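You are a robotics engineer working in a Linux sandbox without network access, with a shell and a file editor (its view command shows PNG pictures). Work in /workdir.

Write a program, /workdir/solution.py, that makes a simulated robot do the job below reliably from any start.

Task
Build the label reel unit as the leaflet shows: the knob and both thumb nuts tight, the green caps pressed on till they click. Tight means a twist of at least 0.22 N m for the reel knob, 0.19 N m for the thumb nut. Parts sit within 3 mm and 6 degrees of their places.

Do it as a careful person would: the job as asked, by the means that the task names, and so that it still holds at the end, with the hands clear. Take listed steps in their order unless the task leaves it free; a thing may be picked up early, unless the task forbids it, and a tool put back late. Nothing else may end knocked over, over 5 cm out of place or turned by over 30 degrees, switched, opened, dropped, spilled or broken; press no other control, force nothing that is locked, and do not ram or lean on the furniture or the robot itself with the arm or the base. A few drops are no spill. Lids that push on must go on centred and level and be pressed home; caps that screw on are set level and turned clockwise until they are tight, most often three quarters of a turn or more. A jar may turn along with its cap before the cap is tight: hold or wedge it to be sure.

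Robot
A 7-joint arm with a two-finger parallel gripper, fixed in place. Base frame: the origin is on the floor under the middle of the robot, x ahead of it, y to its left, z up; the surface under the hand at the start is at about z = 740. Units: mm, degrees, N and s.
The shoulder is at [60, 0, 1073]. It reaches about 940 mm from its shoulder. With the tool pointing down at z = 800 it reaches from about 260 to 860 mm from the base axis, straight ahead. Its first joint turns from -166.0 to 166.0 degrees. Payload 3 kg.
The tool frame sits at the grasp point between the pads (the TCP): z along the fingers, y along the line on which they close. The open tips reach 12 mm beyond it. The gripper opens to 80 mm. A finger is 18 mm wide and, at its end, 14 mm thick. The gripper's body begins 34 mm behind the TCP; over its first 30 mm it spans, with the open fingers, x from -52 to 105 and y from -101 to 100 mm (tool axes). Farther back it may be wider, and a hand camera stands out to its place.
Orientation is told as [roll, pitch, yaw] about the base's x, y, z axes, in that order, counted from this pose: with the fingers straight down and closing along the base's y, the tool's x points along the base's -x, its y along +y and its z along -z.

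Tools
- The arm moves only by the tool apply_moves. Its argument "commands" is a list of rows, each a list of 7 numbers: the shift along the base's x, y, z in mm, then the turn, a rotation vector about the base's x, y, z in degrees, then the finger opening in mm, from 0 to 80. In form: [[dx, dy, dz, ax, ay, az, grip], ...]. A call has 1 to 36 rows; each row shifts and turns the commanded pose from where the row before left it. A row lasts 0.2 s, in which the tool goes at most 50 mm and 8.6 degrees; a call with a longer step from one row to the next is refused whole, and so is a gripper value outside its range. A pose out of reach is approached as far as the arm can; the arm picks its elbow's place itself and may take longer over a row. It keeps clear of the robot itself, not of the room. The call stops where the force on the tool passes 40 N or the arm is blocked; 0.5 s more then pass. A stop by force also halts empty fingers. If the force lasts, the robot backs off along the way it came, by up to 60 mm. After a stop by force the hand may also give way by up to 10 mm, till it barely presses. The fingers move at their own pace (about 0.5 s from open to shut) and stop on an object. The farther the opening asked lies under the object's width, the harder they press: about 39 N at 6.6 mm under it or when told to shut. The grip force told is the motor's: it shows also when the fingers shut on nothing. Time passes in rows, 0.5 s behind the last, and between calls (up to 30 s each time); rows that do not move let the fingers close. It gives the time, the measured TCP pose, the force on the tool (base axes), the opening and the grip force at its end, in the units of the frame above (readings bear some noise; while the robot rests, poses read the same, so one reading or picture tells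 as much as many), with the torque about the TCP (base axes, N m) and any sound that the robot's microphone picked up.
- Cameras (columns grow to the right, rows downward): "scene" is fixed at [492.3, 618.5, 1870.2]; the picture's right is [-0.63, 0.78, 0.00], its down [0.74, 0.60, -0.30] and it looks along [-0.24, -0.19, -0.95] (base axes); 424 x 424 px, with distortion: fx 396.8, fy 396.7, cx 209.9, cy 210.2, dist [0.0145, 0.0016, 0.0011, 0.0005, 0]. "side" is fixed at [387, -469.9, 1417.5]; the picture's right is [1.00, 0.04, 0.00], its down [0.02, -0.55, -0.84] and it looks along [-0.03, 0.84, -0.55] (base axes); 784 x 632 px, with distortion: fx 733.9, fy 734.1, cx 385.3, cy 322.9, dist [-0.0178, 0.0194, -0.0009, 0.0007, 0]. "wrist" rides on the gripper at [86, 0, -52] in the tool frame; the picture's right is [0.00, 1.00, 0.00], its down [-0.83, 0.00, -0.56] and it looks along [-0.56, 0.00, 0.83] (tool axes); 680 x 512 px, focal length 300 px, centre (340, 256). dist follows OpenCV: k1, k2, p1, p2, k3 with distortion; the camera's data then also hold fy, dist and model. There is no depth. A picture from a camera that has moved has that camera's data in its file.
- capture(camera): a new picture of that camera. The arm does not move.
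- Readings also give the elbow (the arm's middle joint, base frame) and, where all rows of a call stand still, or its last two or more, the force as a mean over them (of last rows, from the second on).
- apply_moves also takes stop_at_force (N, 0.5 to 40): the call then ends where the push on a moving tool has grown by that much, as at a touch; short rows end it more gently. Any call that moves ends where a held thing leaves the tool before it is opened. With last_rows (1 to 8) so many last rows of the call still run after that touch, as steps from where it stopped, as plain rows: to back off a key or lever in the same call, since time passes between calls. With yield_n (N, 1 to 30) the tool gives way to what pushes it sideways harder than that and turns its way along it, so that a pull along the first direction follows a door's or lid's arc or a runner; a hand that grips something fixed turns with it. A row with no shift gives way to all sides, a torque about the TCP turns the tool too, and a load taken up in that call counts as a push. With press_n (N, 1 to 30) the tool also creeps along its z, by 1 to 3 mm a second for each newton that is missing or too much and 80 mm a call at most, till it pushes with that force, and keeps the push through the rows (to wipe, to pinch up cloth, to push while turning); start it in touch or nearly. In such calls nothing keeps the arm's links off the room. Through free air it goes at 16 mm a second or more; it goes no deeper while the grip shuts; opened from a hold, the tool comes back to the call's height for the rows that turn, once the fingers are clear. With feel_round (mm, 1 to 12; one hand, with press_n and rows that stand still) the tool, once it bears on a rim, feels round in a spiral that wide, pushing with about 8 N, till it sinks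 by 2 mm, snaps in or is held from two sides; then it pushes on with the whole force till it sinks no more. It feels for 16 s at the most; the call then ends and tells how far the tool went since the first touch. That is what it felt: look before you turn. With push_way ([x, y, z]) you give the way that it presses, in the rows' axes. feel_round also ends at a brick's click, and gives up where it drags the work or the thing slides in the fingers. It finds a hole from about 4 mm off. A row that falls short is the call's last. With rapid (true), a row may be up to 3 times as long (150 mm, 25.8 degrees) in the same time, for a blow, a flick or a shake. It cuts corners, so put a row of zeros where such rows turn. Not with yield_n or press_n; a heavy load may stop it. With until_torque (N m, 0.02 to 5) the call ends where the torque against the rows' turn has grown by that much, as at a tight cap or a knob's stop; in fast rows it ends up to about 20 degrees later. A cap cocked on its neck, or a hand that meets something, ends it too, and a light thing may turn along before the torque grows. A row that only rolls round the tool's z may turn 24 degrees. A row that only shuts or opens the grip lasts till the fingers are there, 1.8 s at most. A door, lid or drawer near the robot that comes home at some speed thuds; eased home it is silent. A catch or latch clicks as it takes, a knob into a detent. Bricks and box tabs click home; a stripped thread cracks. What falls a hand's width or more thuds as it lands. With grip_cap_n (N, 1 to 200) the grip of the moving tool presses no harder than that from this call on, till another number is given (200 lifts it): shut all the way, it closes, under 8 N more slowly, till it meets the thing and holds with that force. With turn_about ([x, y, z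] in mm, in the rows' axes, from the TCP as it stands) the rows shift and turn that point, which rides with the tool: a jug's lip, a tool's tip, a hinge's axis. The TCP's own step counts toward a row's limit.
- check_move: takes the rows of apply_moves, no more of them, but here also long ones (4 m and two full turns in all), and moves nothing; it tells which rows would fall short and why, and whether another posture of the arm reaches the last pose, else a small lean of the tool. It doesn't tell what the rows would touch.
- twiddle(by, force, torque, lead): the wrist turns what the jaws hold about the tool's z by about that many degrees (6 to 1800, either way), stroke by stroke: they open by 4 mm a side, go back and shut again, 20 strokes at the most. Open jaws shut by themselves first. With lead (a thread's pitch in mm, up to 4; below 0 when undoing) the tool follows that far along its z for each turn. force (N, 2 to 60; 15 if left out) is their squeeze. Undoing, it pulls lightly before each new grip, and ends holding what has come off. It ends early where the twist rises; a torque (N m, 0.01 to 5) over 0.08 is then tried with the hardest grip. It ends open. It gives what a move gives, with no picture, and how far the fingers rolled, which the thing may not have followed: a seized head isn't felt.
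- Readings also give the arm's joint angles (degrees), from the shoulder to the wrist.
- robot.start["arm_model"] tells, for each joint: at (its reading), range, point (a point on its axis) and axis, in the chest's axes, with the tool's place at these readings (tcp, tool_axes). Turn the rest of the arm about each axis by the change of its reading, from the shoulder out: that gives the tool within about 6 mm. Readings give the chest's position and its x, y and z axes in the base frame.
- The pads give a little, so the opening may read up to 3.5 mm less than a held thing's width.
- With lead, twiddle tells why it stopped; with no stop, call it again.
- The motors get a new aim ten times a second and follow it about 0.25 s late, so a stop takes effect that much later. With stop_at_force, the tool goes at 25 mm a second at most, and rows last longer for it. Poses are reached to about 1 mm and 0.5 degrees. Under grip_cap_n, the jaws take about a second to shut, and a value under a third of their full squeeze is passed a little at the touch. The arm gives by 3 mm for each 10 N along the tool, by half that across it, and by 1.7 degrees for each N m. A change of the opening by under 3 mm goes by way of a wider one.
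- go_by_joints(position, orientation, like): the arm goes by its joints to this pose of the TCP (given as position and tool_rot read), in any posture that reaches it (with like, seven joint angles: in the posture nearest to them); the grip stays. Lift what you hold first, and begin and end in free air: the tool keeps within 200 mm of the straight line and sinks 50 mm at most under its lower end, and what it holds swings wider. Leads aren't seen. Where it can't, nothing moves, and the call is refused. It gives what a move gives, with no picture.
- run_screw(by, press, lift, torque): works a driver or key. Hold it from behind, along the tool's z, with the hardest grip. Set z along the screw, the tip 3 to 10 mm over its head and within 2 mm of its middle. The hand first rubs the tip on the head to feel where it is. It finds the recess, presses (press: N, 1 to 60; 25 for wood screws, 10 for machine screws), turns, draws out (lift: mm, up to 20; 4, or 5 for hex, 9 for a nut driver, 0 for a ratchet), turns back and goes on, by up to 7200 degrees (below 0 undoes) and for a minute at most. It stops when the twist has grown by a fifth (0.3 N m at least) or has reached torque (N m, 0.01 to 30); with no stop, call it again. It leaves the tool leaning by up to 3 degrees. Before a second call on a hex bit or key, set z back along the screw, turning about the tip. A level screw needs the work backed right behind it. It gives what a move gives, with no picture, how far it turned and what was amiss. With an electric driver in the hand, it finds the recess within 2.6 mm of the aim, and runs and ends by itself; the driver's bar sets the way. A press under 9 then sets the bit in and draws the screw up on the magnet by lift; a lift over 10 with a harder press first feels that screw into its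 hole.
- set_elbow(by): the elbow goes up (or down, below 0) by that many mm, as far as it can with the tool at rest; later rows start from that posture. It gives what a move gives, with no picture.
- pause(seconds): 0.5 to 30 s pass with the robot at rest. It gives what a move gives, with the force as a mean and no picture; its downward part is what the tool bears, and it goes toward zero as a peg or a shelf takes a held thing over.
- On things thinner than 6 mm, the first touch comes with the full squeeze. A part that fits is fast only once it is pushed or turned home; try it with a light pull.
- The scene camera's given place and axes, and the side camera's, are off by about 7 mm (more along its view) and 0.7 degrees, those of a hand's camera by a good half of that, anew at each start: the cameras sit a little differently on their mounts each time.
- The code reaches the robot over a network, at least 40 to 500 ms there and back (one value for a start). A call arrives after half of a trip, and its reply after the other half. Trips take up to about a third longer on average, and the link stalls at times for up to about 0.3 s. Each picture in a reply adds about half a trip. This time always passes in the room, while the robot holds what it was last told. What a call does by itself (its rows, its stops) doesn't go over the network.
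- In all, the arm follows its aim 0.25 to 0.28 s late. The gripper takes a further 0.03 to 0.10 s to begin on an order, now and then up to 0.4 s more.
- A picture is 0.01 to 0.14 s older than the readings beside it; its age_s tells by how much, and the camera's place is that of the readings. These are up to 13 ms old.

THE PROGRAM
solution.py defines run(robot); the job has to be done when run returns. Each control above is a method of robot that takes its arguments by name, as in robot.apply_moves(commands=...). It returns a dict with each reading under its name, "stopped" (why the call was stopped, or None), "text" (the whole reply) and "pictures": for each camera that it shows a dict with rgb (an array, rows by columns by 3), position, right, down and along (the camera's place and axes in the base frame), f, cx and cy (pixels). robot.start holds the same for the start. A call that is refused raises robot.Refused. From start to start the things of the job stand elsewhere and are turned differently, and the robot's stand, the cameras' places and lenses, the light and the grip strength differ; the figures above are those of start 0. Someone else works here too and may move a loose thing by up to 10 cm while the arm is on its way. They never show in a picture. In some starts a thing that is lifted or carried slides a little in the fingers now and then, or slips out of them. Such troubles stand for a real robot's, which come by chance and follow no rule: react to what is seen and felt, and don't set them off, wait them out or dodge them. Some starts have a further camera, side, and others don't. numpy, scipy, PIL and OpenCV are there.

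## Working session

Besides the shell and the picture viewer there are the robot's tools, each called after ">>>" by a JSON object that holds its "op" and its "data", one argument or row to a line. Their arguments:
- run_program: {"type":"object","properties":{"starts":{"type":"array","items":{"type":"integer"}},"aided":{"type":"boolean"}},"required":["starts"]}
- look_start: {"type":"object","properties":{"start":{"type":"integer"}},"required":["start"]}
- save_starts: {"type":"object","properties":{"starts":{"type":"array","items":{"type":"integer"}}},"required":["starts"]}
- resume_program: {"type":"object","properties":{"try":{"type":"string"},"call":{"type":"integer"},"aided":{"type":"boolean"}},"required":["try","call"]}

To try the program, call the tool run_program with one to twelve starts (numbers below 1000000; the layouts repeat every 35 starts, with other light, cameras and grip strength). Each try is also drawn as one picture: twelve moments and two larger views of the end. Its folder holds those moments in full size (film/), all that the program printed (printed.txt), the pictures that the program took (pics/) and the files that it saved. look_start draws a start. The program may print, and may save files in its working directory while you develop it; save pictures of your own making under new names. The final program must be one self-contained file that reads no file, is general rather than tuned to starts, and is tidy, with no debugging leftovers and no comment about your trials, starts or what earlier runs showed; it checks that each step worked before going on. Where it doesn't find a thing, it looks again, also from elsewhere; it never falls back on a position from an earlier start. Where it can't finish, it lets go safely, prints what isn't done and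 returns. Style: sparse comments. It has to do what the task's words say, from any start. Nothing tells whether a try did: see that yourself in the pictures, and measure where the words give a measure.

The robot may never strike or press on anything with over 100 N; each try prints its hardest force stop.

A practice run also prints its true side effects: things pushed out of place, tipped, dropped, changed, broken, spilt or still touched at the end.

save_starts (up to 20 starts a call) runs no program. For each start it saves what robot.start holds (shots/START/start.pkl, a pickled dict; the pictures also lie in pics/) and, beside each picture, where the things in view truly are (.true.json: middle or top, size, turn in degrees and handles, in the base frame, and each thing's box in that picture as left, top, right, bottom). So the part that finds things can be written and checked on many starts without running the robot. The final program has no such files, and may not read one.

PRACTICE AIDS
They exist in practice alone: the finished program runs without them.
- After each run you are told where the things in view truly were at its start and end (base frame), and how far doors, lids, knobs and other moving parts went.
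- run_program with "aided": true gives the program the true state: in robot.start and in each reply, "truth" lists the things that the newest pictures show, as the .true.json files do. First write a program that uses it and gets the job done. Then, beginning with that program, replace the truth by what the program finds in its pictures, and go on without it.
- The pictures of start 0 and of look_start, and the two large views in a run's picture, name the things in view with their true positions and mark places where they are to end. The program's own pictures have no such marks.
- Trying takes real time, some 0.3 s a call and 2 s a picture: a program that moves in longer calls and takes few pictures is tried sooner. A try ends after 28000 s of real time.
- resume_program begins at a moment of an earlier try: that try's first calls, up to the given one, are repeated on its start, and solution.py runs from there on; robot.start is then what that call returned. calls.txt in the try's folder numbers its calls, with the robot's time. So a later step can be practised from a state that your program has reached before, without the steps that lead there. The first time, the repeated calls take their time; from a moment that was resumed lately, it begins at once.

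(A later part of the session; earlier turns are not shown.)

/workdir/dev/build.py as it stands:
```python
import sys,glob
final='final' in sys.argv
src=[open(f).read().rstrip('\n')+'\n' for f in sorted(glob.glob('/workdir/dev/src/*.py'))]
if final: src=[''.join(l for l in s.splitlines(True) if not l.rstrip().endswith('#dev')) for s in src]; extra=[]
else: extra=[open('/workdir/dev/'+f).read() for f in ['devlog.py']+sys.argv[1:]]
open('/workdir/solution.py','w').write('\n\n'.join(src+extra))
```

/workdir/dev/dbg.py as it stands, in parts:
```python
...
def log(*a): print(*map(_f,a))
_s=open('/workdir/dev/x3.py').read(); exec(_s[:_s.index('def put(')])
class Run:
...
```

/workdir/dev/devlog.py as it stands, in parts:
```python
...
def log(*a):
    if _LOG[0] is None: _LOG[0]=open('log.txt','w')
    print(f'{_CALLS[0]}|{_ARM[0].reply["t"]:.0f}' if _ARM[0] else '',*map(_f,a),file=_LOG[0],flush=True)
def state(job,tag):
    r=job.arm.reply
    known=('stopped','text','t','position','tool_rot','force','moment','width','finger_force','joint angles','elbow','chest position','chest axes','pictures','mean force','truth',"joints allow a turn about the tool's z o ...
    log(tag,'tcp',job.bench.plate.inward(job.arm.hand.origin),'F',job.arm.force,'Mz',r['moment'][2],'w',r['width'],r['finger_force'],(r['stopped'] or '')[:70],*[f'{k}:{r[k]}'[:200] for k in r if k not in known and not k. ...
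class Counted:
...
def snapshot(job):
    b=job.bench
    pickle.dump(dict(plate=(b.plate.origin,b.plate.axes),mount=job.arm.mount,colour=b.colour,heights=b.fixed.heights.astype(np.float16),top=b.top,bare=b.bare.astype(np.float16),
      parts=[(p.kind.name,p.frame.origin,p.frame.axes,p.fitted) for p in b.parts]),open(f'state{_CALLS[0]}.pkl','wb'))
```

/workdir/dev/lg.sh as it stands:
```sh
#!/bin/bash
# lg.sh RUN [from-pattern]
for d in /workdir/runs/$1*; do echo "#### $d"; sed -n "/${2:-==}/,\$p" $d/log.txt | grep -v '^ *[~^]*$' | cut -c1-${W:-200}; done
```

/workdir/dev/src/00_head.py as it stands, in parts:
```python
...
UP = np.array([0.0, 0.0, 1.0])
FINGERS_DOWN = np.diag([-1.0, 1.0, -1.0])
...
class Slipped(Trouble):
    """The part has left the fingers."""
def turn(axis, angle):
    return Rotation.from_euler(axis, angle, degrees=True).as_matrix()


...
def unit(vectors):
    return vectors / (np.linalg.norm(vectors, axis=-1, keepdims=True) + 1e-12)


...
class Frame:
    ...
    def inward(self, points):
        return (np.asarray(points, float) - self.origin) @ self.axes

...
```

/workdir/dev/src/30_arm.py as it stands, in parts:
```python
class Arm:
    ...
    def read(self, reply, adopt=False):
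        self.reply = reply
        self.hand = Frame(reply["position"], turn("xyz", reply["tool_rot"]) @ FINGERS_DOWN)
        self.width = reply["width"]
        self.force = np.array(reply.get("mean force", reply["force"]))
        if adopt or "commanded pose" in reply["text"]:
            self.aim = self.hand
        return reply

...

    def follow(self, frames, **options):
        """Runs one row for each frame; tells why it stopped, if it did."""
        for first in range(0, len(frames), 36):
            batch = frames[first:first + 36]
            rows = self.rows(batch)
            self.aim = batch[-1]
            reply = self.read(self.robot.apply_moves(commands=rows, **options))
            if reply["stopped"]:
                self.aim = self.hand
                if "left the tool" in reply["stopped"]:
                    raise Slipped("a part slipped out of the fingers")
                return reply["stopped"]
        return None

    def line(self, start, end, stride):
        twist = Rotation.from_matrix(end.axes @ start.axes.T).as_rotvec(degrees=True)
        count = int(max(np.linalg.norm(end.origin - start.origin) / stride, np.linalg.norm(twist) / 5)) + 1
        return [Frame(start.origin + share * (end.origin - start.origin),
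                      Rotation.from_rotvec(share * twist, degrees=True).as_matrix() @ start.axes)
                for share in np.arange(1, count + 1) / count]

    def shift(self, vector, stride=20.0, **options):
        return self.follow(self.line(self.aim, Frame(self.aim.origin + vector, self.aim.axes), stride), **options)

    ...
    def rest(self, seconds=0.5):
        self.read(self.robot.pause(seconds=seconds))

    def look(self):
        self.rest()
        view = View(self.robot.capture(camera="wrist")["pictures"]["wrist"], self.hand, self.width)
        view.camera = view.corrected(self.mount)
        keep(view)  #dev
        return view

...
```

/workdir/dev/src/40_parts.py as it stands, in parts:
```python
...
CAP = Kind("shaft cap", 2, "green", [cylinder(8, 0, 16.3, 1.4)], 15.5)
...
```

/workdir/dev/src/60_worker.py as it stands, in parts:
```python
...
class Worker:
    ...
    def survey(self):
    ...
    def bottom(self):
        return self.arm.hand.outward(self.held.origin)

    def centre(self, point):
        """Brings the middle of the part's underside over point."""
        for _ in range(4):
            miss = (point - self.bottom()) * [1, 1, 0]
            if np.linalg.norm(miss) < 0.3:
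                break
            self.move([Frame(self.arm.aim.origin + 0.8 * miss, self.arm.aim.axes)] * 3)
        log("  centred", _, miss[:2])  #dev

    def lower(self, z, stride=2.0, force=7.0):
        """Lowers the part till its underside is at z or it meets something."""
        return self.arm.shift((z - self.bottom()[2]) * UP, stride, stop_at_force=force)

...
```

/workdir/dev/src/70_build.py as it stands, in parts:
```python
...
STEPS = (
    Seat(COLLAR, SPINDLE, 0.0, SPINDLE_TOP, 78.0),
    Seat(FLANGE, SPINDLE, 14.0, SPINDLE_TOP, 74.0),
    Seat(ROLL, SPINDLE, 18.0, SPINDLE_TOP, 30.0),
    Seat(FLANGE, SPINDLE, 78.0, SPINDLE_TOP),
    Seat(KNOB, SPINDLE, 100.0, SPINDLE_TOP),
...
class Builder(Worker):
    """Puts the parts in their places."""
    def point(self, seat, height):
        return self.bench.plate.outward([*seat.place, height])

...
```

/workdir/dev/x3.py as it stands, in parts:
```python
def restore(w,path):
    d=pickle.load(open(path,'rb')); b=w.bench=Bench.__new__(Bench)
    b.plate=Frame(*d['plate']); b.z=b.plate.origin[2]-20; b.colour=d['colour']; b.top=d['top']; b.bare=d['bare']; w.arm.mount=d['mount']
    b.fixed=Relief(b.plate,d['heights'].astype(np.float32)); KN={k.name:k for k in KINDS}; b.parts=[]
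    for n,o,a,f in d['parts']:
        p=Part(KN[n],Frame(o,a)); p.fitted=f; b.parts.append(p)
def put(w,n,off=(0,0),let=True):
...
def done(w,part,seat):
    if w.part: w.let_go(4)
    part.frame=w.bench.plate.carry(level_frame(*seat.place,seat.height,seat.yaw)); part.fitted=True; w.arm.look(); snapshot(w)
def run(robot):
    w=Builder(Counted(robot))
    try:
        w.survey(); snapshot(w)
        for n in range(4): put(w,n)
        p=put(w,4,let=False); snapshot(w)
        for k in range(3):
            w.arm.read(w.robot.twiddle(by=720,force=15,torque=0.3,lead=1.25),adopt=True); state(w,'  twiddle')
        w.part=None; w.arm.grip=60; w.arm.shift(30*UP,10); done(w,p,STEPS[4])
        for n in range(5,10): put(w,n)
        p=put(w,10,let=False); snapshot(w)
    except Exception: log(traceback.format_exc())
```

```bash
cd /workdir; W=330 dev/lg.sh 012 | grep -v -e approach -e '  plan' 
```

```text
#### /workdir/runs/012_start0
37|78 == spacer collar
43|119   near 0.95 1.00 [0.6 0.6 0.0] -0.00
47|128   grip 24.90 of 26.08 27.70 at [-0.6 -0.0 0.6] F [0.1 0.0 -0.1]
49|133   slip tcp [-351.2 11.9 152.8] F [2.4 0.7 0.2] Mz -0.01 w 0.00 21.00 stopped in row 8: the held thing left the tool; the commanded pose is 
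49|133   SLIPPED stopped in row 8: the held thing left the tool; the commanded pose is now the measured one [-351.2 11.9 152.8] 
57|148   find spacer collar 0.90 0.90 [64.5 742.5 747.2] 
63|161   near 0.96 1.00 [0.2 0.3 0.0] -0.00
67|170   grip 24.80 of 26.15 27.50 at [-3.5 0.5 -0.9] F [-0.3 -0.1 -0.1]
69|176   slip tcp [-193.7 26.2 150.1] F [3.2 1.0 0.8] Mz 0.01 w 0.00 25.50 stopped in row 13: the held thing left the tool; the commanded pose is heard:thud
69|176   SLIPPED stopped in row 13: the held thing left the tool; the commanded pose is now the measured one [-193.7 26.2 150.1] 
77|191   find spacer collar 0.93 0.93 [60.4 703.8 747.2] 
83|204   near 0.94 1.00 [0.3 0.4 0.0] -0.00
87|213   grip 24.80 of 26.10 28.10 at [-3.4 0.2 -0.8] F [-0.0 -0.3 0.1]
91|221   hold [0.2 -0.0 14.2] -> [-0.0 -0.0 14.4] turn -0.37 0.89 w 24.80
95|228   centred 3 [-0.2 0.6]
96|234   down tcp [-75.5 14.9 82.5] F [-0.6 0.5 -0.1] Mz 0.01 w 24.80 28.60 
96|234   bottom [-75.5 14.7 68.3]
100|239 == reel flange
106|252   near 0.82 0.71 [-0.1 0.5 0.0] -0.00
110|261   grip 29.40 of 30.12 27.20 at [-3.0 0.2 -2.9] F [0.2 0.1 0.2]
110|261   slide out 22 [-0.5 0.9 0.0] 2.20
116|273   hold [2.8 0.0 16.5] -> [3.6 0.0 16.6] turn -0.32 0.84 w 29.40
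120|280   centred 3 [0.6 0.1]
121|286   down tcp [-74.5 17.1 83.9] F [0.9 1.3 -0.3] Mz 0.00 w 29.40 26.90 
121|286   bottom [-74.5 15.8 67.3]
125|291 == label roll
131|303   near 0.94 1.00 [0.6 0.4 0.0] -0.00
135|312   grip 58.50 of 59.38 27.80 at [-3.4 -0.2 -3.3] F [-0.3 0.0 -0.0]
139|319   hold [-1.3 0.1 54.7] -> [-0.7 0.1 54.7] turn -0.19 0.92 w 58.50
143|327   centred 3 [0.1 0.7]
145|337   down tcp [-74.6 13.4 84.9] F [-0.6 -0.2 -1.8] Mz 0.03 w 58.50 27.60 
145|337   bottom [-74.7 14.5 30.2]
149|342 == reel flange
155|355   near 0.89 0.97 [0.5 1.0 0.0] -0.00
159|363   grip 29.70 of 30.04 26.80 at [-2.7 0.1 -2.6] F [-0.1 -0.1 -0.1]
161|369   slip tcp [-109.1 1.0 153.6] F [3.0 -1.4 1.0] Mz 0.01 w 0.10 31.20 stopped in row 15: the held thing left the tool; the commanded pose is heard:thud
161|369   SLIPPED stopped in row 15: the held thing left the tool; the commanded pose is now the measured one [-109.1 1.0 153.6] 
169|385   find reel flange 0.92 0.92 [95.0 594.5 751.2] 
175|398   near 0.85 1.00 [0.4 0.8 0.0] -0.00
179|407   grip 28.90 of 30.12 27.00 at [-2.4 0.7 1.0] F [0.0 -0.1 0.1]
183|414   hold [0.7 -0.0 20.5] -> [1.6 -0.0 20.4] turn 1.52 0.76 w 28.90
187|422   centred 3 [-0.3 -0.2]
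188|428   down tcp [-75.0 16.8 98.5] F [2.7 2.6 -0.1] Mz 0.02 w 28.90 26.60 stopped in row 24: the force on the tool changed by as much as was ask
188|428   bottom [-75.0 16.2 78.0]
192|433 == reel knob
198|445   near 0.88 1.00 [0.2 0.2 0.0] -0.00
202|454   grip 35.30 of 35.93 27.10 at [-1.5 -1.5 -0.9] F [0.1 -0.1 -0.2]
206|462   hold [-1.5 -0.0 17.1] -> [-4.5 -0.0 18.6] turn -1.89 0.76 w 35.30
210|468   centred 3 [0.2 -0.7]
211|471   down tcp [-75.0 13.1 124.6] F [0.0 0.0 0.0] Mz 0.00 w 35.30 27.20 stopped in row 9: the force on the tool changed by as much as was aske
211|471   bottom [-75.0 14.6 107.5]
212|522   twiddle tcp [-75.1 15.4 122.4] F [0.0 0.0 -0.3] Mz 0.00 w 55.00 0.00  fingers rolled:720.0 strokes:5
213|575   twiddle tcp [-75.1 15.5 119.2] F [0.2 -0.2 -0.1] Mz 0.01 w 55.00 0.00  fingers rolled:720.0 strokes:5
214|630   twiddle tcp [-75.0 15.3 116.9] F [-0.2 0.0 -0.4] Mz 0.00 w 55.00 0.00  fingers rolled:720.0 strokes:6
217|633 == pressure roller
223|646   near 0.95 1.00 [0.1 -0.6 0.0] -0.00
227|656   grip 21.20 of 21.94 27.50 at [0.8 -0.2 0.4] F [0.1 -0.1 -0.1]
231|665   hold [0.6 -0.1 58.4] -> [0.8 -0.1 58.0] turn -0.81 0.90 w 20.70
235|672   centred 3 [-0.3 -0.4]
237|683   down tcp [75.4 -35.4 60.4] F [1.0 -0.7 0.8] Mz 0.00 w 20.70 26.40 stopped in row 7: the force on the tool changed by as much as was aske
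237|683   bottom [76.3 -35.2 2.0]
241|688 == drive roller
247|702   near 0.94 1.00 [-0.1 -0.8 0.0] -0.00
251|712   grip 24.60 of 26.10 27.90 at [0.2 0.1 0.6] F [-0.3 0.1 0.1]
253|716   slip tcp [342.9 174.2 183.6] F [-0.9 0.8 -0.1] Mz -0.02 w 0.00 21.00 stopped in row 8: the held thing left the tool; the commanded pose is 
253|716   SLIPPED stopped in row 8: the held thing left the tool; the commanded pose is now the measured one [342.9 174.2 183.6] 
261|731   find drive roller 0.82 0.82 [687.0 358.8 772.2] 
267|744   near 0.95 1.00 [0.1 0.2 0.0] -0.00
271|753   grip 25.90 of 26.04 26.90 at [-0.2 -0.0 -0.7] F [0.2 -0.1 0.2]
275|762   hold [-0.1 0.1 57.3] -> [0.0 0.1 57.0] turn -0.31 0.90 w 25.90
276|764   centred 1 [0.2 -0.2]
278|775   down tcp [50.9 -35.3 58.9] F [-0.6 2.0 1.4] Mz 0.01 w 25.90 26.50 stopped in row 7: the force on the tool changed by as much as was aske
278|775   bottom [51.3 -35.2 1.6]
282|780 == label sensor
288|798   near 1.00 1.00 [0.4 -0.1 0.0] -0.00
292|807   grip 39.10 of 40.09 27.80 at [0.6 -0.8 0.0] F [-0.2 0.1 -0.2]
297|821   hold [14.9 0.0 39.3] -> [14.6 0.0 39.9] turn -1.09 0.89 w 39.10
301|828   centred 3 [-0.0 -0.7]
302|833   down tcp [-64.9 -56.7 42.3] F [0.0 -0.1 1.1] Mz -0.01 w 39.10 28.00 stopped in row 14: the force on the tool changed by as much as was ask
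302|833   bottom [-65.1 -57.4 0.3]
306|838 == guide roller
312|851   near 0.94 1.00 [-0.5 -0.5 0.0] -0.00
316|860   grip 17.10 of 18.57 27.20 at [0.1 0.0 -0.9] F [-0.1 0.1 -0.2]
320|869   hold [-0.2 0.3 57.1] -> [0.2 0.3 56.6] turn -0.53 0.92 w 17.10
324|876   centred 3 [0.9 0.2]
325|878   down tcp [29.8 46.3 131.2] F [0.7 0.7 0.0] Mz 0.00 w 17.10 27.10 stopped in row 8: the force on the tool changed by as much as was aske
325|878   bottom [29.9 45.9 74.1]
329|883 == guide roller
332|889   gone? thumb nut [278.9 237.6 748.7] 0.20 1.00
332|889   find thumb nut 0.32 0.46 [286.7 237.5 753.4] FALLEN
335|895   near 0.95 1.00 [-0.0 -0.2 0.0] -0.00
339|904   grip 16.90 of 18.12 27.20 at [-0.7 0.2 -1.3] F [0.0 0.1 0.3]
343|911   hold [-0.3 -0.1 56.7] -> [-0.3 -0.1 57.0] turn -0.18 0.92 w 16.90
347|918   centred 3 [0.9 -0.4]
349|929   down tcp [99.7 45.1 58.6] F [-0.8 0.3 1.1] Mz 0.00 w 16.90 27.50 stopped in row 6: the force on the tool changed by as much as was aske
349|929   bottom [99.6 45.5 1.9]
353|934 == shaft cap
359|945   near 0.92 1.00 [-0.1 -1.1 0.0] -0.00
363|954   grip 15.30 of 16.13 25.70 at [-0.9 -0.6 0.7] F [-0.1 0.2 0.1]
367|963   hold [-1.0 0.0 16.2] -> [-0.8 0.0 15.9] turn -0.41 0.95 w 15.30
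371|970   centred 3 [0.8 -0.4]
372|973   down tcp [31.0 44.9 90.9] F [0.7 -0.2 0.8] Mz 0.00 w 15.30 25.20 stopped in row 9: the force on the tool changed by as much as was aske
372|973   bottom [29.9 44.9 74.7]
```

```bash
cd /workdir/dev
ls ../runs/012_start0/*.pkl | tr '\n' ' '; sed -n 94,101p ../runs/012_start0/calls.txt
python3 - <<'E'
s=open('/workdir/dev/src/30_arm.py').read()
s=s.replace('''        self.reply = reply
''','''        self.reply = reply
        if _ARM[0] and (reply.get("stopped") or reply.get("heard")):  #dev
            log("    [", (reply["stopped"] or "")[8:60], reply.get("heard", ""), reply.get("stops so far", ""), "]")  #dev
''',1)
open('/workdir/dev/src/30_arm.py','w').write(s)
s=open('/workdir/dev/x3.py').read()
open('/workdir/dev/xres.py','w').write(s[:s.index('def run(')]+'''def resumed(robot,path):
    robot.start.setdefault('arm_model',{'point':[[60,0,0]]})
    w=Builder(Counted(robot)); restore(w,path); return w
''')
E
cat > x4.py <<'E'
def run(robot):
    w=resumed(robot,'/workdir/runs/012_start0/state372.pkl'); arm=w.arm; arm.grip=0; b=w.bench
    log(list(robot.start.keys()))
    part=[p for p in b.parts if p.kind is CAP][0]; w.part=part; w.held=Frame([-1,0,16.2],FINGERS_DOWN)
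    try:
        for n in (6,10,14,18,22,26):
            arm.read(w.robot.apply_moves(commands=[[0,0,0,0,0,0,0]]*10,press_n=n),adopt=True); state(w,f'press {n}')
            if 'click' in arm.reply['text']: break
        log(arm.reply['text'])
        arm.shift(3*UP,0.5,stop_at_force=8); state(w,'pull')
        done(w,part,STEPS[10])
        arm.shift(40*UP); arm.rest(); A=arm.aim; rng=np.random.default_rng(0)
        for mode in ('plain','dither','dither2'):
            E=[]
            for k in range(8):
                T=Frame(A.origin+rng.uniform(-3,3,3),A.axes)
                fr=[T]*3
                if mode=='dither': fr=[Frame(T.origin+a*np.array([1,1,.5]),T.axes) for a in(2.5,2.5,-1.8,-1.8,1.2,1.2,-.7,-.7,.3,0,0)]
                if mode=='dither2': fr=[Frame(T.origin+a*turn('z',90*j)[:,0],T.axes) for j,a in enumerate(np.linspace(2.5,0,14))]
                arm.follow(fr); e1=arm.hand.origin-T.origin; arm.rest(1.0); e2=arm.hand.origin-T.origin; arm.rest(2.0); e3=arm.hand.origin-T.origin
                E.append([*e1,*e2,*e3])
            log(mode,'mean',np.mean(E,0),'std',np.std(E,0)*10)
        p=arm.reply; arm.read(w.robot.go_by_joints(position=list(map(float,arm.aim.origin+[5,0,0])),orientation=p['tool_rot'],like=p['joint angles'])); log(arm.reply['text'],arm.aim.origin)
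    except Exception: log(traceback.format_exc())
E
python3 build.py xres.py x4.py
```

```text
../runs/012_start0/hands.pkl ../runs/012_start0/state100.pkl ../runs/012_start0/state125.pkl ../runs/012_start0/state149.pkl ../runs/012_start0/state192.pkl ../runs/012_start0/state211.pkl ../runs/012_start0/state217.pkl ../runs/012_start0/state241.pkl ../runs/012_start0/state282.pkl ../runs/012_start0/state306.pkl ../runs/012_start0/state329.pkl ../runs/012_start0/state353.pkl ../runs/012_start0/state37.pkl ../runs/012_start0/state372.pkl 94 226.2 s apply_moves
95 227.8 s apply_moves
96 233.9 s apply_moves
97 235.7 s apply_moves
98 237.6 s apply_moves
99 239.0 s pause
100 239.5 s capture
101 243.1 s apply_moves
```

>>> {"op": "resume_program", "data": {
  "try": "012_start0",
  "call": 372
}}

```text
start 0: the program ran to its end; ended at 1036 s after 86 calls; force stops 0; side effects: none; picture: runs/013_start0/film.png
truly, at the start (base frame, mm): spacer collar middle [70.0, 741.0, 747.0], turned -79.0 degrees; reel flange middle [179.0, 589.0, 751.0], turned 164.0 degrees; reel flange middle [-16.0, 602.0, 751.0], turned 156.0 degrees; small label roll middle [214.0, 757.0, 770.0], turned -132.0 degrees; label sensor middle [239.0, 676.0, 763.0], turned -16.0 degrees; drive roller middle [681.0, 366.0, 772.0], turned 87.0 degrees; pressure roller middle [610.0, 351.0, 772.0], turned 142.0 degrees; guide roller middle [535.0, 69.0, 772.0], turned 48.0 degrees; guide roller middle [475.0, 294.0, 772.0], turned 50.0 degrees; bearing bar middle [200.0, 374.0, 747.0], turned 173.0 degrees; reel knob middle [68.0, 467.0, 750.0], turned -62.0 degrees; thumb nut middle [278.0, 238.0, 748.0], turned -53.0 degrees; thumb nut middle [729.0, 267.0, 748.0], turned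 -153.0 degrees; shaft cap middle [522.0, 430.0, 748.0], turned 19.0 degrees; shaft cap middle [542.0, 209.0, 748.0], turned -158.0 degrees; small parts tray middle [436.0, 221.0, 744.0], turned -45.0 degrees
truly, at the end (base frame, mm): spacer collar middle [65.0, 736.0, 747.0], turned -59.0 degrees; reel flange middle [178.0, 589.0, 751.0], turned 165.0 degrees; reel flange middle [-16.0, 602.0, 751.0], turned 156.0 degrees; small label roll middle [214.0, 757.0, 770.0], turned -132.0 degrees; label sensor middle [239.0, 676.0, 763.0], turned -16.0 degrees; drive roller middle [681.0, 366.0, 772.0], turned 87.0 degrees; pressure roller middle [610.0, 351.0, 772.0], turned 142.0 degrees; guide roller middle [535.0, 69.0, 772.0], turned 48.0 degrees; guide roller middle [475.0, 294.0, 772.0], turned 50.0 degrees; bearing bar middle [200.0, 374.0, 747.0], turned 173.0 degrees; reel knob middle [68.0, 467.0, 750.0], turned -62.0 degrees; thumb nut middle [278.0, 238.0, 748.0], turned -53.0 degrees; thumb nut middle [729.0, 267.0, 748.0], turned -153.0 degrees; shaft cap middle [522.0, 430.0, 748.0], turned 19.0 degrees; shaft cap middle [542.0, 209.0, 748.0], turned -158.0 degrees; leaflet middle [524.0, 661.0, 873.0], turned -48.0 degrees
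```

```bash
cd /workdir; W=400 dev/lg.sh 013 chest | grep -e plain -e dither -e Trace -e Err -e position -e stopped -e '\[ '; tail -5 runs/013_start0/log.txt | cut -c1-300; head -1 runs/013_start0/log.txt | cut -c1-400
```

```text
0|819 ['stopped', 'text', 't', 'position', 'tool_rot', 'force', 'moment', 'width', 'finger_force', 'joint angles', 'elbow', "joints allow a turn about the tool's z of", 'chest position', 'chest axes', 'pictures', 'arm_model']
position: [276.1, 460.8, 821.3]
chest position: [-0.3, -0.5, 1073.0]
7|838     [ in row 2: the force on the tool changed by as much a   ]
7|838 pull tcp [-10.7 -42.7 61.0] F [-4.6 -2.1 7.2] Mz -0.04 w 0.20 22.20 stopped in row 2: the force on the tool changed by as much as was aske
37|900 plain mean [1.0 -0.1 -0.8 1.0 -0.1 -0.8 1.0 -0.2 -0.8] std [6.4 4.3 4.6 6.2 4.2 4.8 6.0 4.2 4.8]
61|965 dither mean [1.1 -0.4 -0.5 1.1 -0.4 -0.6 1.0 -0.4 -0.5] std [2.9 3.2 4.3 3.1 3.0 4.4 3.1 3.0 4.4]
85|1035 dither2 mean [0.9 -0.6 -0.5 0.9 -0.6 -0.5 0.9 -0.6 -0.5] std [2.1 3.0 2.9 2.1 2.8 2.9 2.1 2.8 2.9]
position: [279.4, 461.5, 893.4]
chest position: [0.2, -0.0, 1073.0]
finger_force: 0.1
joint angles: [7.5, 17.7, 55.6, 135.5, -25.8, 35.1, 6.8]
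elbow: [189.3, 87.9, 1359.3]
chest position: [0.2, -0.0, 1073.0]
chest axes: [[1.0, 0.0, -0.0001], [0.0, 1.0, 0.0], [0.0001, 0.0, 1.0]] [273.8 461.6 893.8]
0|819 ['stopped', 'text', 't', 'position', 'tool_rot', 'force', 'moment', 'width', 'finger_force', 'joint angles', 'elbow', "joints allow a turn about the tool's z of", 'chest position', 'chest axes', 'pictures', 'arm_model']
```

```bash
cd /workdir/dev
python3 - <<'E'
s=open('/workdir/dev/src/30_arm.py').read()
s=s.replace('''        if adopt or "commanded pose" in reply["text"]:''','''        if adopt or "commanded pose is now" in reply["text"]:''')
a=s.index('    def follow(self'); b=s.index('    def line(self')
s=s[:a]+'''    def follow(self, frames, **options):
        """Runs one row for each frame; tells why it stopped, if it did."""
        for first in range(0, len(frames), 36):
            batch, start = frames[first:first + 36], self.aim
            rows = self.rows(batch)
            self.aim = batch[-1]
            stop = self.read(self.robot.apply_moves(commands=rows, **options))["stopped"]
            if stop and "on the row's line" in stop:
                way = unit(batch[-1].origin - start.origin)
                self.aim = Frame(start.origin + ((self.hand.origin - start.origin) @ way) * way, start.axes)
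            elif stop:
                self.aim = self.hand
            if stop and "left the tool" in stop:
                raise Slipped("a part slipped out of the fingers")
            if stop:
                return stop
        return None

'''+s[b:]
s=s.replace('''    def look(self):
        self.rest()
''','''    def ease_to(self, frame):
        """Spirals in on a nearby frame, which keeps the joints from sticking short of it."""
        self.follow([Frame(frame.origin + size * turn("z", 90 * k)[:, 0], frame.axes)
                     for k, size in enumerate(np.linspace(2.2, 0, 12))])
        self.aim = Frame(self.hand.origin, frame.axes)

    def look(self):
        self.rest()
        if np.linalg.norm(self.hand.origin - self.aim.origin) > 1.8:
            self.aim = Frame(self.hand.origin, self.aim.axes)
''')
open('/workdir/dev/src/30_arm.py','w').write(s)
s=open('/workdir/dev/src/60_worker.py').read()
a=s.index('    def centre(self'); b=s.index('    def lower(self')
s=s[:a]+'''    def centre(self, point):
        """Brings the middle of the part's underside over point."""
        for _ in range(3):
            self.arm.ease_to(Frame(self.arm.aim.origin + point - self.bottom(), self.arm.aim.axes))
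            if np.linalg.norm((point - self.bottom())[:2]) < 0.4:
                break
        log("  centred", _, point - self.bottom())  #dev

'''+s[b:]
open('/workdir/dev/src/60_worker.py','w').write(s)
E
cat > x5.py <<'E'
def press(w,tag,n=8,**k):
    w.arm.read(w.robot.apply_moves(commands=[[0,0,0,0,0,0,0]]*n,push_way=[0,0,-1],**k),adopt=True); state(w,f'  {tag} {k}'); log('  bottom',w.bench.plate.inward(w.bottom()))
def screw(w,p,seat,torque):
    for k in range(5):
        r=w.arm.read(w.robot.twiddle(by=1080,force=15,torque=torque,lead=1.0),adopt=True); state(w,'  twiddle'); log(r['text'].split('\n')[-3:])
        if r['stopped'] or r['fingers rolled']<1000: break
    w.part=None; w.arm.grip=60; w.arm.shift(30*UP,10); done(w,p,seat)
def run(robot):
    w=Builder(Counted(robot)); arm=w.arm
    try:
        w.survey(); snapshot(w); z0=w.bench.plate.origin[2]
        p=put(w,8,(1.3,0),False); press(w,'yield',press_n=7,yield_n=1.5); w.lower(z0); state(w,'  down'); done(w,p,STEPS[8])
        p=put(w,9,(0,3),False); press(w,'feel',press_n=8,feel_round=4); w.lower(z0); state(w,'  down'); done(w,p,STEPS[9])
        for n,off in((10,(0,0)),(11,(2,0))):
            p=put(w,n,off,False)
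            if off[0]: press(w,'feel',press_n=8,feel_round=4)
            for f in (8,12,16,20,25,30):
                press(w,'cap',10,press_n=f)
                if arm.reply.get('heard'): break
            arm.shift(8*UP,0.6,stop_at_force=f+4); state(w,'  pull')
            done(w,p,STEPS[n])
        p=put(w,12,(1.2,1.2),False); press(w,'feel',press_n=8,feel_round=4); done(w,p,STEPS[12])
        p=put(w,13,let=False); screw(w,p,STEPS[13],0.26)
        p=put(w,14,(2,0),False); press(w,'feel',press_n=8,feel_round=4); screw(w,p,STEPS[14],0.4)
    except Exception: log(traceback.format_exc())
E
python3 build.py xres.py x5.py
```

```text
(no output)
```

>>> {"op": "run_program", "data": {
  "starts": [0,1]
}}

```text
start 0: the program ran to its end; ended at 638 s after 207 calls; force stops 0; side effects: none; picture: runs/014_start0/film.png
truly, at the start (base frame, mm): spacer collar middle [70.0, 741.0, 747.0], turned -79.0 degrees; reel flange middle [179.0, 589.0, 751.0], turned 164.0 degrees; reel flange middle [-16.0, 602.0, 751.0], turned 156.0 degrees; small label roll middle [214.0, 757.0, 770.0], turned -132.0 degrees; label sensor middle [239.0, 676.0, 763.0], turned -16.0 degrees; drive roller middle [681.0, 366.0, 772.0], turned 87.0 degrees; pressure roller middle [610.0, 351.0, 772.0], turned 142.0 degrees; guide roller middle [535.0, 69.0, 772.0], turned 48.0 degrees; guide roller middle [475.0, 294.0, 772.0], turned 50.0 degrees; bearing bar middle [200.0, 374.0, 747.0], turned 173.0 degrees; reel knob middle [68.0, 467.0, 750.0], turned -62.0 degrees; thumb nut middle [278.0, 238.0, 748.0], turned -53.0 degrees; thumb nut middle [729.0, 267.0, 748.0], turned -153.0 degrees; shaft cap middle [522.0, 430.0, 748.0], turned 19.0 degrees;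 shaft cap middle [542.0, 209.0, 748.0], turned -158.0 degrees; small parts tray middle [436.0, 221.0, 744.0], turned -45.0 degrees
truly, at the end (base frame, mm): spacer collar middle [70.0, 741.0, 747.0], turned -79.0 degrees; reel flange middle [179.0, 589.0, 751.0], turned 164.0 degrees; reel flange middle [-16.0, 602.0, 751.0], turned 156.0 degrees; small label roll middle [214.0, 757.0, 770.0], turned -132.0 degrees; label sensor middle [239.0, 676.0, 763.0], turned -16.0 degrees; drive roller middle [681.0, 366.0, 772.0], turned 87.0 degrees; pressure roller middle [610.0, 351.0, 772.0], turned 142.0 degrees; guide roller middle [367.0, 494.0, 794.0], turned 72.0 degrees; guide roller middle [417.0, 444.0, 794.0], turned 59.0 degrees; bearing bar middle [334.0, 415.0, 835.0], turned -45.0 degrees; reel knob middle [68.0, 467.0, 750.0], turned -62.0 degrees; thumb nut middle [300.0, 448.0, 854.0], turned 41.0 degrees; thumb nut middle [368.0, 380.0, 854.0], turned -6.0 degrees; shaft cap middle [367.0, 494.0, 836.0], turned 131.0 degrees; shaft cap middle [416.0, 445.0, 836.0], turned -60.0 degrees; roller tray middle [523.0, 310.0, 750.0], turned -45.0 degrees

start 1: the program ran to its end; ended at 627 s after 266 calls; force stops 0; side effects: none; picture: runs/014_start1/film.png
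truly, at the start (base frame, mm): spacer collar middle [382.0, 356.0, 747.0], turned 152.0 degrees; reel flange middle [493.0, 213.0, 751.0], turned 141.0 degrees; reel flange middle [289.0, 395.0, 751.0], turned -150.0 degrees; small label roll middle [353.0, 507.0, 770.0], turned -127.0 degrees; label sensor middle [468.0, 664.0, 763.0], turned -111.0 degrees; drive roller middle [888.0, 117.0, 772.0], turned 163.0 degrees; pressure roller middle [529.0, 70.0, 772.0], turned -19.0 degrees; guide roller middle [731.0, 86.0, 772.0], turned -135.0 degrees; guide roller middle [876.0, 240.0, 772.0], turned -144.0 degrees; bearing bar middle [627.0, -33.0, 747.0], turned -47.0 degrees; reel knob middle [435.0, 533.0, 750.0], turned 168.0 degrees; thumb nut middle [698.0, -134.0, 748.0], turned 59.0 degrees; thumb nut middle [361.0, 244.0, 748.0], turned 42.0 degrees; shaft cap middle [713.0, 337.0, 748.0], turned -176.0 degrees; shaft cap middle [449.0, 133.0, 748.0], turned 7.0 degrees
truly, at the end (base frame, mm): spacer collar middle [382.0, 356.0, 747.0], turned 152.0 degrees; reel flange middle [493.0, 213.0, 751.0], turned 141.0 degrees; reel flange middle [289.0, 395.0, 751.0], turned -150.0 degrees; small label roll middle [353.0, 507.0, 770.0], turned -127.0 degrees; label sensor middle [468.0, 664.0, 763.0], turned -111.0 degrees; drive roller middle [888.0, 117.0, 772.0], turned 163.0 degrees; pressure roller middle [529.0, 70.0, 772.0], turned -19.0 degrees; guide roller middle [663.0, 268.0, 794.0], turned -93.0 degrees; guide roller middle [615.0, 317.0, 794.0], turned -32.0 degrees; bearing bar middle [582.0, 238.0, 835.0], turned -46.0 degrees; reel knob middle [435.0, 533.0, 750.0], turned 168.0 degrees; thumb nut middle [698.0, -134.0, 748.0], turned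 59.0 degrees; thumb nut middle [547.0, 272.0, 851.0], turned -92.0 degrees; shaft cap middle [614.0, 317.0, 835.0], turned -71.0 degrees; shaft cap middle [664.0, 268.0, 835.0], turned 2.0 degrees; small parts tray middle [683.0, 44.0, 744.0], turned -45.0 degrees
```

```bash
cd /workdir; W=250 dev/lg.sh 014 | grep -v -e approach -e '  plan' -e '  near' -e '  grip' | sed 's/stopped in row [0-9]*: the force on the tool changed.*/STOP/; s/.push_way.*//' | grep -v 'the force on the tool changed by as much a   ]' 
```

```text
#### /workdir/runs/014_start0
37|78 == guide roller
51|140   hold [0.2 -0.1 58.7] -> [-1.2 -0.1 59.7] turn 0.57 0.75 w 17.30
54|151   centred 2 [-1.0 0.4 -0.5]
55|154   down tcp [31.3 46.3 133.9] F [0.5 0.1 0.2] Mz 0.04 w 17.20 26.90 STOP
55|154   bottom [31.4 46.1 75.2]
56|156   yield {'press_n': 7, 'yield_n': 1.5} tcp [30.9 45.4 122.7] F [-1.2 0.6 2.1] Mz -0.02 w 17.20 26.90 
56|156   bottom [30.8 45.3 64.0]
57|164   down tcp [30.4 44.8 61.0] F [-2.3 1.8 2.0] Mz 0.00 w 17.20 26.30 
61|169 == guide roller
64|175   gone? thumb nut [278.7 237.7 748.1] 0.24 1.00
64|175   find thumb nut 0.30 0.30 [283.8 237.5 748.1] 
75|198   hold [1.4 -0.2 58.7] -> [-2.1 -0.2 63.3] turn 3.97 0.63 w 17.20
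77|206   centred 1 [-0.2 0.2 0.1]
78|208   down tcp [97.6 49.2 135.3] F [-0.5 0.4 -0.3] Mz -0.01 w 17.20 27.70 STOP
78|208   bottom [97.5 47.5 76.6]
79|217     [ in row 8: it sank and bears again, or is held from t   ]
79|217   feel {'press_n': 8, 'feel_round': 4} tcp [99.7 46.1 60.7] F [-0.2 -0.8 2.7] Mz 0.01 w 17.20 26.80 stopped in row 8: it sank and bears again, or is held from two sides;  the tool went since the first touch:[-0.6, -3.8, -74.8]
79|217   bottom [99.7 45.2 2.0]
80|218   down tcp [99.8 46.2 60.7] F [-0.7 -1.2 4.9] Mz -0.01 w 17.20 27.80 
84|224 == shaft cap
98|255   hold [1.3 0.0 16.1] -> [0.8 0.0 16.0] turn -6.73 0.95 w 15.30
100|263   centred 1 [-0.1 0.2 -0.1]
101|266     [ in row 11: the force on the tool changed by as much    ]
101|266   down tcp [29.1 45.1 83.7] F [-0.4 -1.0 0.0] Mz -0.03 w 15.30 26.00 STOP
101|266   bottom [30.5 45.1 67.6]
102|269     [  snap  ]
102|269   cap {'press_n': 8} tcp [29.6 45.0 82.5] F [0.5 -0.6 7.3] Mz 0.01 w 15.30 26.30  heard:snap
102|269   bottom [31.0 45.0 66.4]
103|273     [  pop  ]
103|273   pull tcp [29.2 44.8 87.0] F [0.7 -0.2 -0.3] Mz 0.01 w 15.30 26.60  heard:pop
107|278 == shaft cap
121|310   hold [-1.1 -0.0 16.7] -> [-1.8 -0.0 17.0] turn -0.95 0.95 w 15.20
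122|314   centred 0 [-0.0 -0.0 0.4]
123|318     [ in row 10: the force on the tool changed by as much    ]
123|318   down tcp [102.1 45.3 84.5] F [-0.5 -0.4 0.3] Mz 0.00 w 15.20 25.90 STOP
123|318   bottom [101.1 45.2 67.8]
124|320     [ in row 5: it sank and bears again, or is held from t snap  ]
124|320   feel {'press_n': 8, 'feel_round': 4} tcp [102.3 45.1 83.0] F [-3.6 -2.8 6.3] Mz -0.01 w 15.20 25.90 stopped in row 5: it sank and bears again, or is held from two sides;  the tool went since the first touch:[-0.5, -0.3, -1.0] heard:snap
124|320   bottom [101.2 45.1 66.3]
125|322   cap {'press_n': 8} tcp [102.2 45.1 83.0] F [-2.2 -2.3 8.2] Mz -0.01 w 15.20 25.50 
125|322   bottom [101.2 45.0 66.3]
126|325   cap {'press_n': 12} tcp [102.3 45.1 82.9] F [-2.7 -3.6 11.6] Mz 0.03 w 15.20 25.70 
126|325   bottom [101.2 45.1 66.2]
127|328   cap {'press_n': 16} tcp [102.3 45.1 82.8] F [-3.9 -5.1 15.6] Mz -0.01 w 15.20 25.60 
127|328   bottom [101.2 45.1 66.1]
128|331   cap {'press_n': 20} tcp [101.9 44.9 82.2] F [-5.1 -6.6 19.8] Mz 0.02 w 15.20 25.90 
128|331   bottom [100.9 44.9 65.5]
129|334   cap {'press_n': 25} tcp [102.1 45.0 79.0] F [-6.1 -7.6 23.3] Mz 0.02 w 15.20 27.10 
129|334   bottom [101.1 44.9 62.3]
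130|337   cap {'press_n': 30} tcp [101.9 45.1 78.5] F [-7.7 -9.6 29.2] Mz 0.03 w 14.90 26.30 
130|337   bottom [100.9 45.0 61.8]
131|341   pull tcp [102.0 45.4 78.6] F [-4.5 -2.8 12.1] Mz -0.04 w 14.90 26.50 
132|344     [  pop  ]
135|347 == bearing bar
149|381   hold [-0.0 0.0 13.3] -> [-1.0 -0.0 13.7] turn -0.59 0.72 w 21.60
152|392   centred 2 [1.1 -0.8 -0.6]
153|394   down tcp [62.9 -33.5 108.1] F [-0.4 -0.8 -0.8] Mz 0.01 w 21.60 28.30 STOP
153|394   bottom [62.9 -33.6 94.8]
154|399     [ in row 8: it sank and bears again, or is held from t   ]
154|399   feel {'press_n': 8, 'feel_round': 4} tcp [62.9 -35.0 79.2] F [-0.4 -1.3 2.5] Mz 0.02 w 21.60 28.00 stopped in row 8: it sank and bears again, or is held from two sides;  the tool went since the first touch:[-0.9, -0.9, -28.4]
154|399   bottom [62.9 -35.1 65.9]
158|404 == thumb nut
164|418   find thumb nut 0.96 0.96 [278.4 237.7 748.1] 
178|448   hold [0.3 0.0 15.5] -> [-0.4 0.0 15.7] turn -1.22 0.97 w 25.10
181|459   centred 2 [0.1 0.1 -0.1]
182|462     [ in row 10: the force on the tool changed by as much    ]
182|462   down tcp [14.9 -34.9 103.4] F [0.7 0.1 0.4] Mz -0.03 w 24.80 27.70 STOP
182|462   bottom [14.9 -35.2 87.9]
183|524   twiddle tcp [14.7 -35.1 100.3] F [0.1 -0.2 -0.0] Mz 0.04 w 40.10 0.00  fingers rolled:980.0 strokes:6
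183|524 ['chest axes: [[1.0, 0.0, 0.0], [0.0, 1.0, 0.0], [0.0, 0.0, 1.0]]', 'fingers rolled: 980.0', 'strokes: 6']
186|528 == thumb nut
200|559   hold [2.5 -0.1 16.5] -> [1.6 -0.1 17.3] turn -1.18 1.00 w 25.30
201|563   centred 0 [-0.0 0.4 -0.4]
202|566   down tcp [114.9 -30.4 112.9] F [0.8 -1.0 -0.1] Mz 0.00 w 25.30 27.50 STOP
202|566   bottom [114.9 -32.9 96.4]
203|570     [ in row 8: it sank and bears again, or is held from t   ]
203|570   feel {'press_n': 8, 'feel_round': 4} tcp [111.7 -32.9 104.7] F [0.1 -0.2 6.2] Mz -0.01 w 25.20 27.60 stopped in row 8: it sank and bears again, or is held from two sides;  the tool went since the first touch:[-3.9, 0.2, -7.8]
203|570   bottom [111.7 -35.4 88.2]
204|634   twiddle tcp [111.6 -35.2 103.5] F [-0.1 0.1 -0.0] Mz -0.03 w 40.30 0.00  fingers rolled:990.0 strokes:7
204|634 ['chest axes: [[1.0, 0.0, 0.0], [0.0, 1.0, 0.0], [0.0, 0.0, 1.0]]', 'fingers rolled: 990.0', 'strokes: 7']
#### /workdir/runs/014_start1
37|62 == guide roller
51|117   hold [20.9 0.0 54.8] -> [20.7 0.0 55.2] turn -0.15 0.90 w 17.50
53|124   centred 1 [-0.3 0.2 -0.4]
54|126   down tcp [30.1 45.5 133.3] F [-0.1 0.4 0.0] Mz -0.02 w 17.50 27.50 STOP
54|126   bottom [30.8 45.7 74.7]
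55|128   yield {'press_n': 7, 'yield_n': 1.5} tcp [30.3 45.6 121.7] F [-1.2 -0.2 2.8] Mz -0.02 w 17.50 27.60 
55|128   bottom [31.0 45.3 63.1]
56|133     [ in row 20: the force on the tool changed by as much    ]
56|133   down tcp [29.6 45.3 86.3] F [-1.8 1.0 -0.7] Mz 0.02 w 17.50 26.90 STOP
60|136 == guide roller
74|161   hold [-0.6 0.0 58.6] -> [-0.0 0.0 58.3] turn -0.54 0.63 w 17.40
77|171   centred 2 [-0.6 -0.2 -0.1]
78|175     [ in row 20: the force on the tool changed by as much    ]
78|175   down tcp [99.0 46.7 110.0] F [0.5 -0.7 -0.6] Mz 0.03 w 17.40 26.80 STOP
78|175   bottom [99.1 47.5 51.4]
79|181     [ in row 8: it sank and bears again, or is held from t   ]
79|181   feel {'press_n': 8, 'feel_round': 4} tcp [100.0 44.8 60.6] F [-0.3 -1.2 2.4] Mz -0.02 w 17.30 27.10 stopped in row 8: it sank and bears again, or is held from two sides;  the tool went since the first touch:[-0.6, -1.6, -48.0]
79|181   bottom [99.7 43.9 2.0]
80|182   down tcp [100.0 44.8 60.6] F [-1.8 -1.1 4.0] Mz -0.04 w 17.20 26.80 
84|186 == shaft cap
98|210   hold [-1.6 -0.0 15.1] -> [-1.9 -0.0 15.2] turn -2.13 1.00 w 15.10
101|220   centred 2 [-0.7 -0.1 -0.1]
102|222   down tcp [32.4 45.2 82.7] F [-1.3 -0.6 5.0] Mz 0.01 w 15.10 27.10 
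102|222   bottom [30.8 45.2 67.6]
103|225   cap {'press_n': 8} tcp [32.5 45.4 82.6] F [-1.3 -3.6 7.7] Mz -0.04 w 15.10 27.00 
103|225   bottom [30.9 45.4 67.5]
104|228     [  snap  ]
104|228   cap {'press_n': 12} tcp [32.5 45.0 81.6] F [-2.9 -4.6 11.4] Mz -0.01 w 15.10 27.20  heard:snap
104|228   bottom [31.0 45.1 66.5]
105|231   pull tcp [32.5 45.0 81.6] F [3.4 -1.3 -3.8] Mz 0.02 w 15.10 27.40 
109|235 == shaft cap
123|260   hold [0.2 -0.0 18.2] -> [-0.1 -0.0 18.1] turn -0.16 1.00 w 15.20
126|270   centred 2 [0.5 -0.7 0.3]
127|272   down tcp [102.1 47.1 94.2] F [-0.3 -0.3 -0.8] Mz 0.03 w 15.20 27.20 STOP
127|272   bottom [102.0 46.9 76.0]
128|275     [ in row 8: it sank and bears again, or is held from t   ]
128|275   feel {'press_n': 8, 'feel_round': 4} tcp [100.2 45.4 85.2] F [-1.7 -0.1 5.5] Mz 0.04 w 15.20 27.00 stopped in row 8: it sank and bears again, or is held from two sides;  the tool went since the first touch:[-1.4, -0.1, -7.6]
128|275   bottom [100.1 45.4 67.0]
129|278   cap {'press_n': 8} tcp [100.2 45.4 84.8] F [-2.7 -1.3 7.2] Mz 0.00 w 15.20 26.90 
129|278   bottom [100.1 45.4 66.6]
130|281   cap {'press_n': 12} tcp [100.0 45.5 84.5] F [-4.8 -2.0 11.6] Mz 0.06 w 15.20 26.80 
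130|281   bottom [99.9 45.5 66.3]
131|283     [  snap  ]
131|283   cap {'press_n': 16} tcp [100.1 45.4 83.1] F [-6.4 -2.8 14.9] Mz 0.04 w 15.20 26.90  heard:snap
131|283   bottom [100.0 45.5 64.9]
132|287   pull tcp [100.0 45.2 83.1] F [-0.2 0.0 -2.1] Mz 0.02 w 15.20 27.00 
136|290 == bearing bar
142|301   gone? bearing bar [627.2 -33.2 746.9] 0.00 1.00
142|301   find bearing bar 0.38 0.38 [558.0 -45.7 746.9] 
148|313   find bearing bar 0.80 0.80 [545.5 -23.9 746.9] 
162|339   hold [-0.4 0.0 15.2] -> [-0.5 0.0 15.6] turn -0.07 0.68 w 21.40
164|346   centred 1 [0.3 -0.2 -0.5]
165|350     [ in row 17: the force on the tool changed by as much    ]
165|350   down tcp [63.3 -34.3 89.7] F [-0.9 -0.5 0.2] Mz 0.01 w 21.40 26.80 STOP
165|350   bottom [63.4 -34.2 74.5]
166|352     [ in row 8: it sank and bears again, or is held from t   ]
166|352   feel {'press_n': 8, 'feel_round': 4} tcp [62.8 -34.6 83.2] F [-2.5 -1.1 4.6] Mz -0.02 w 21.40 27.00 stopped in row 8: it sank and bears again, or is held from two sides;  the tool went since the first touch:[-1.0, 0.3, -6.5]
166|352   bottom [63.0 -34.6 68.0]
170|356 == thumb nut
184|380   hold [-0.6 0.0 15.2] -> [-1.6 -0.0 15.3] turn -1.34 1.00 w 25.60
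187|389   centred 2 [0.5 1.0 -0.1]
188|392     [ in row 10: the force on the tool changed by as much    ]
188|392   down tcp [14.9 -36.0 103.1] F [-0.9 -0.2 -0.2] Mz -0.02 w 25.50 27.10 STOP
188|392   bottom [14.9 -35.4 87.9]
189|454   twiddle tcp [14.8 -34.6 100.7] F [-0.1 0.0 -0.2] Mz 0.05 w 39.90 0.20  fingers rolled:1050.0 strokes:7
189|454 ['chest axes: [[1.0, 0.0, 0.0], [0.0, 1.0, 0.0], [0.0, 0.0, 1.0]]', 'fingers rolled: 1050.0', 'strokes: 7']
190|515   twiddle tcp [15.2 -35.3 98.4] F [-0.2 -0.1 -0.1] Mz 0.00 w 39.00 0.00  fingers rolled:900.0 strokes:6
190|515 ['chest axes: [[1.0, 0.0, 0.0], [0.0, 1.0, 0.0], [0.0, 0.0, 1.0]]', 'fingers rolled: 900.0', 'strokes: 6']
193|518 == thumb nut
202|533   BLOCKED tcp [409.6 -214.9 5.1] F [-0.4 0.5 0.4] Mz 0.00 w 41.90 0.20 STOP
211|546   BLOCKED tcp [408.1 -215.4 5.4] F [0.3 -1.8 0.7] Mz 0.00 w 42.10 0.10 STOP
220|559   BLOCKED tcp [407.9 -214.2 5.4] F [-1.0 0.0 0.8] Mz -0.02 w 42.10 0.00 STOP
229|573   BLOCKED tcp [408.6 -214.1 5.5] F [-1.3 1.0 3.4] Mz 0.02 w 42.10 0.40 STOP
238|586   BLOCKED tcp [408.5 -213.6 5.5] F [-1.3 0.4 0.8] Mz 0.03 w 42.10 0.20 STOP
247|599   BLOCKED tcp [409.6 -214.3 5.5] F [-1.5 0.0 1.3] Mz 0.03 w 42.10 0.10 STOP
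256|613   BLOCKED tcp [408.6 -215.2 5.3] F [-1.4 -0.2 1.2] Mz 0.03 w 42.10 0.60 STOP
265|626   BLOCKED tcp [408.0 -214.6 5.5] F [-1.5 -0.4 1.5] Mz 0.03 w 42.10 0.10 STOP
266|628 Traceback (most recent call last):
  File "solution.py", line 1373, in run
    p=put(w,14,(2,0),False); press(w,'feel',press_n=8,feel_round=4); screw(w,p,STEPS[14],0.4)
  File "solution.py", line 1335, in put
    w.fetch(part,w.suits(seat)); P=w.point(seat,seat.entry+8)+[*off,0]
  File "solution.py", line 1228, in fetch
    raise Trouble(f"the {part.kind.name} could not be taken")
<run_path>.Trouble: the thumb nut could not be taken
```

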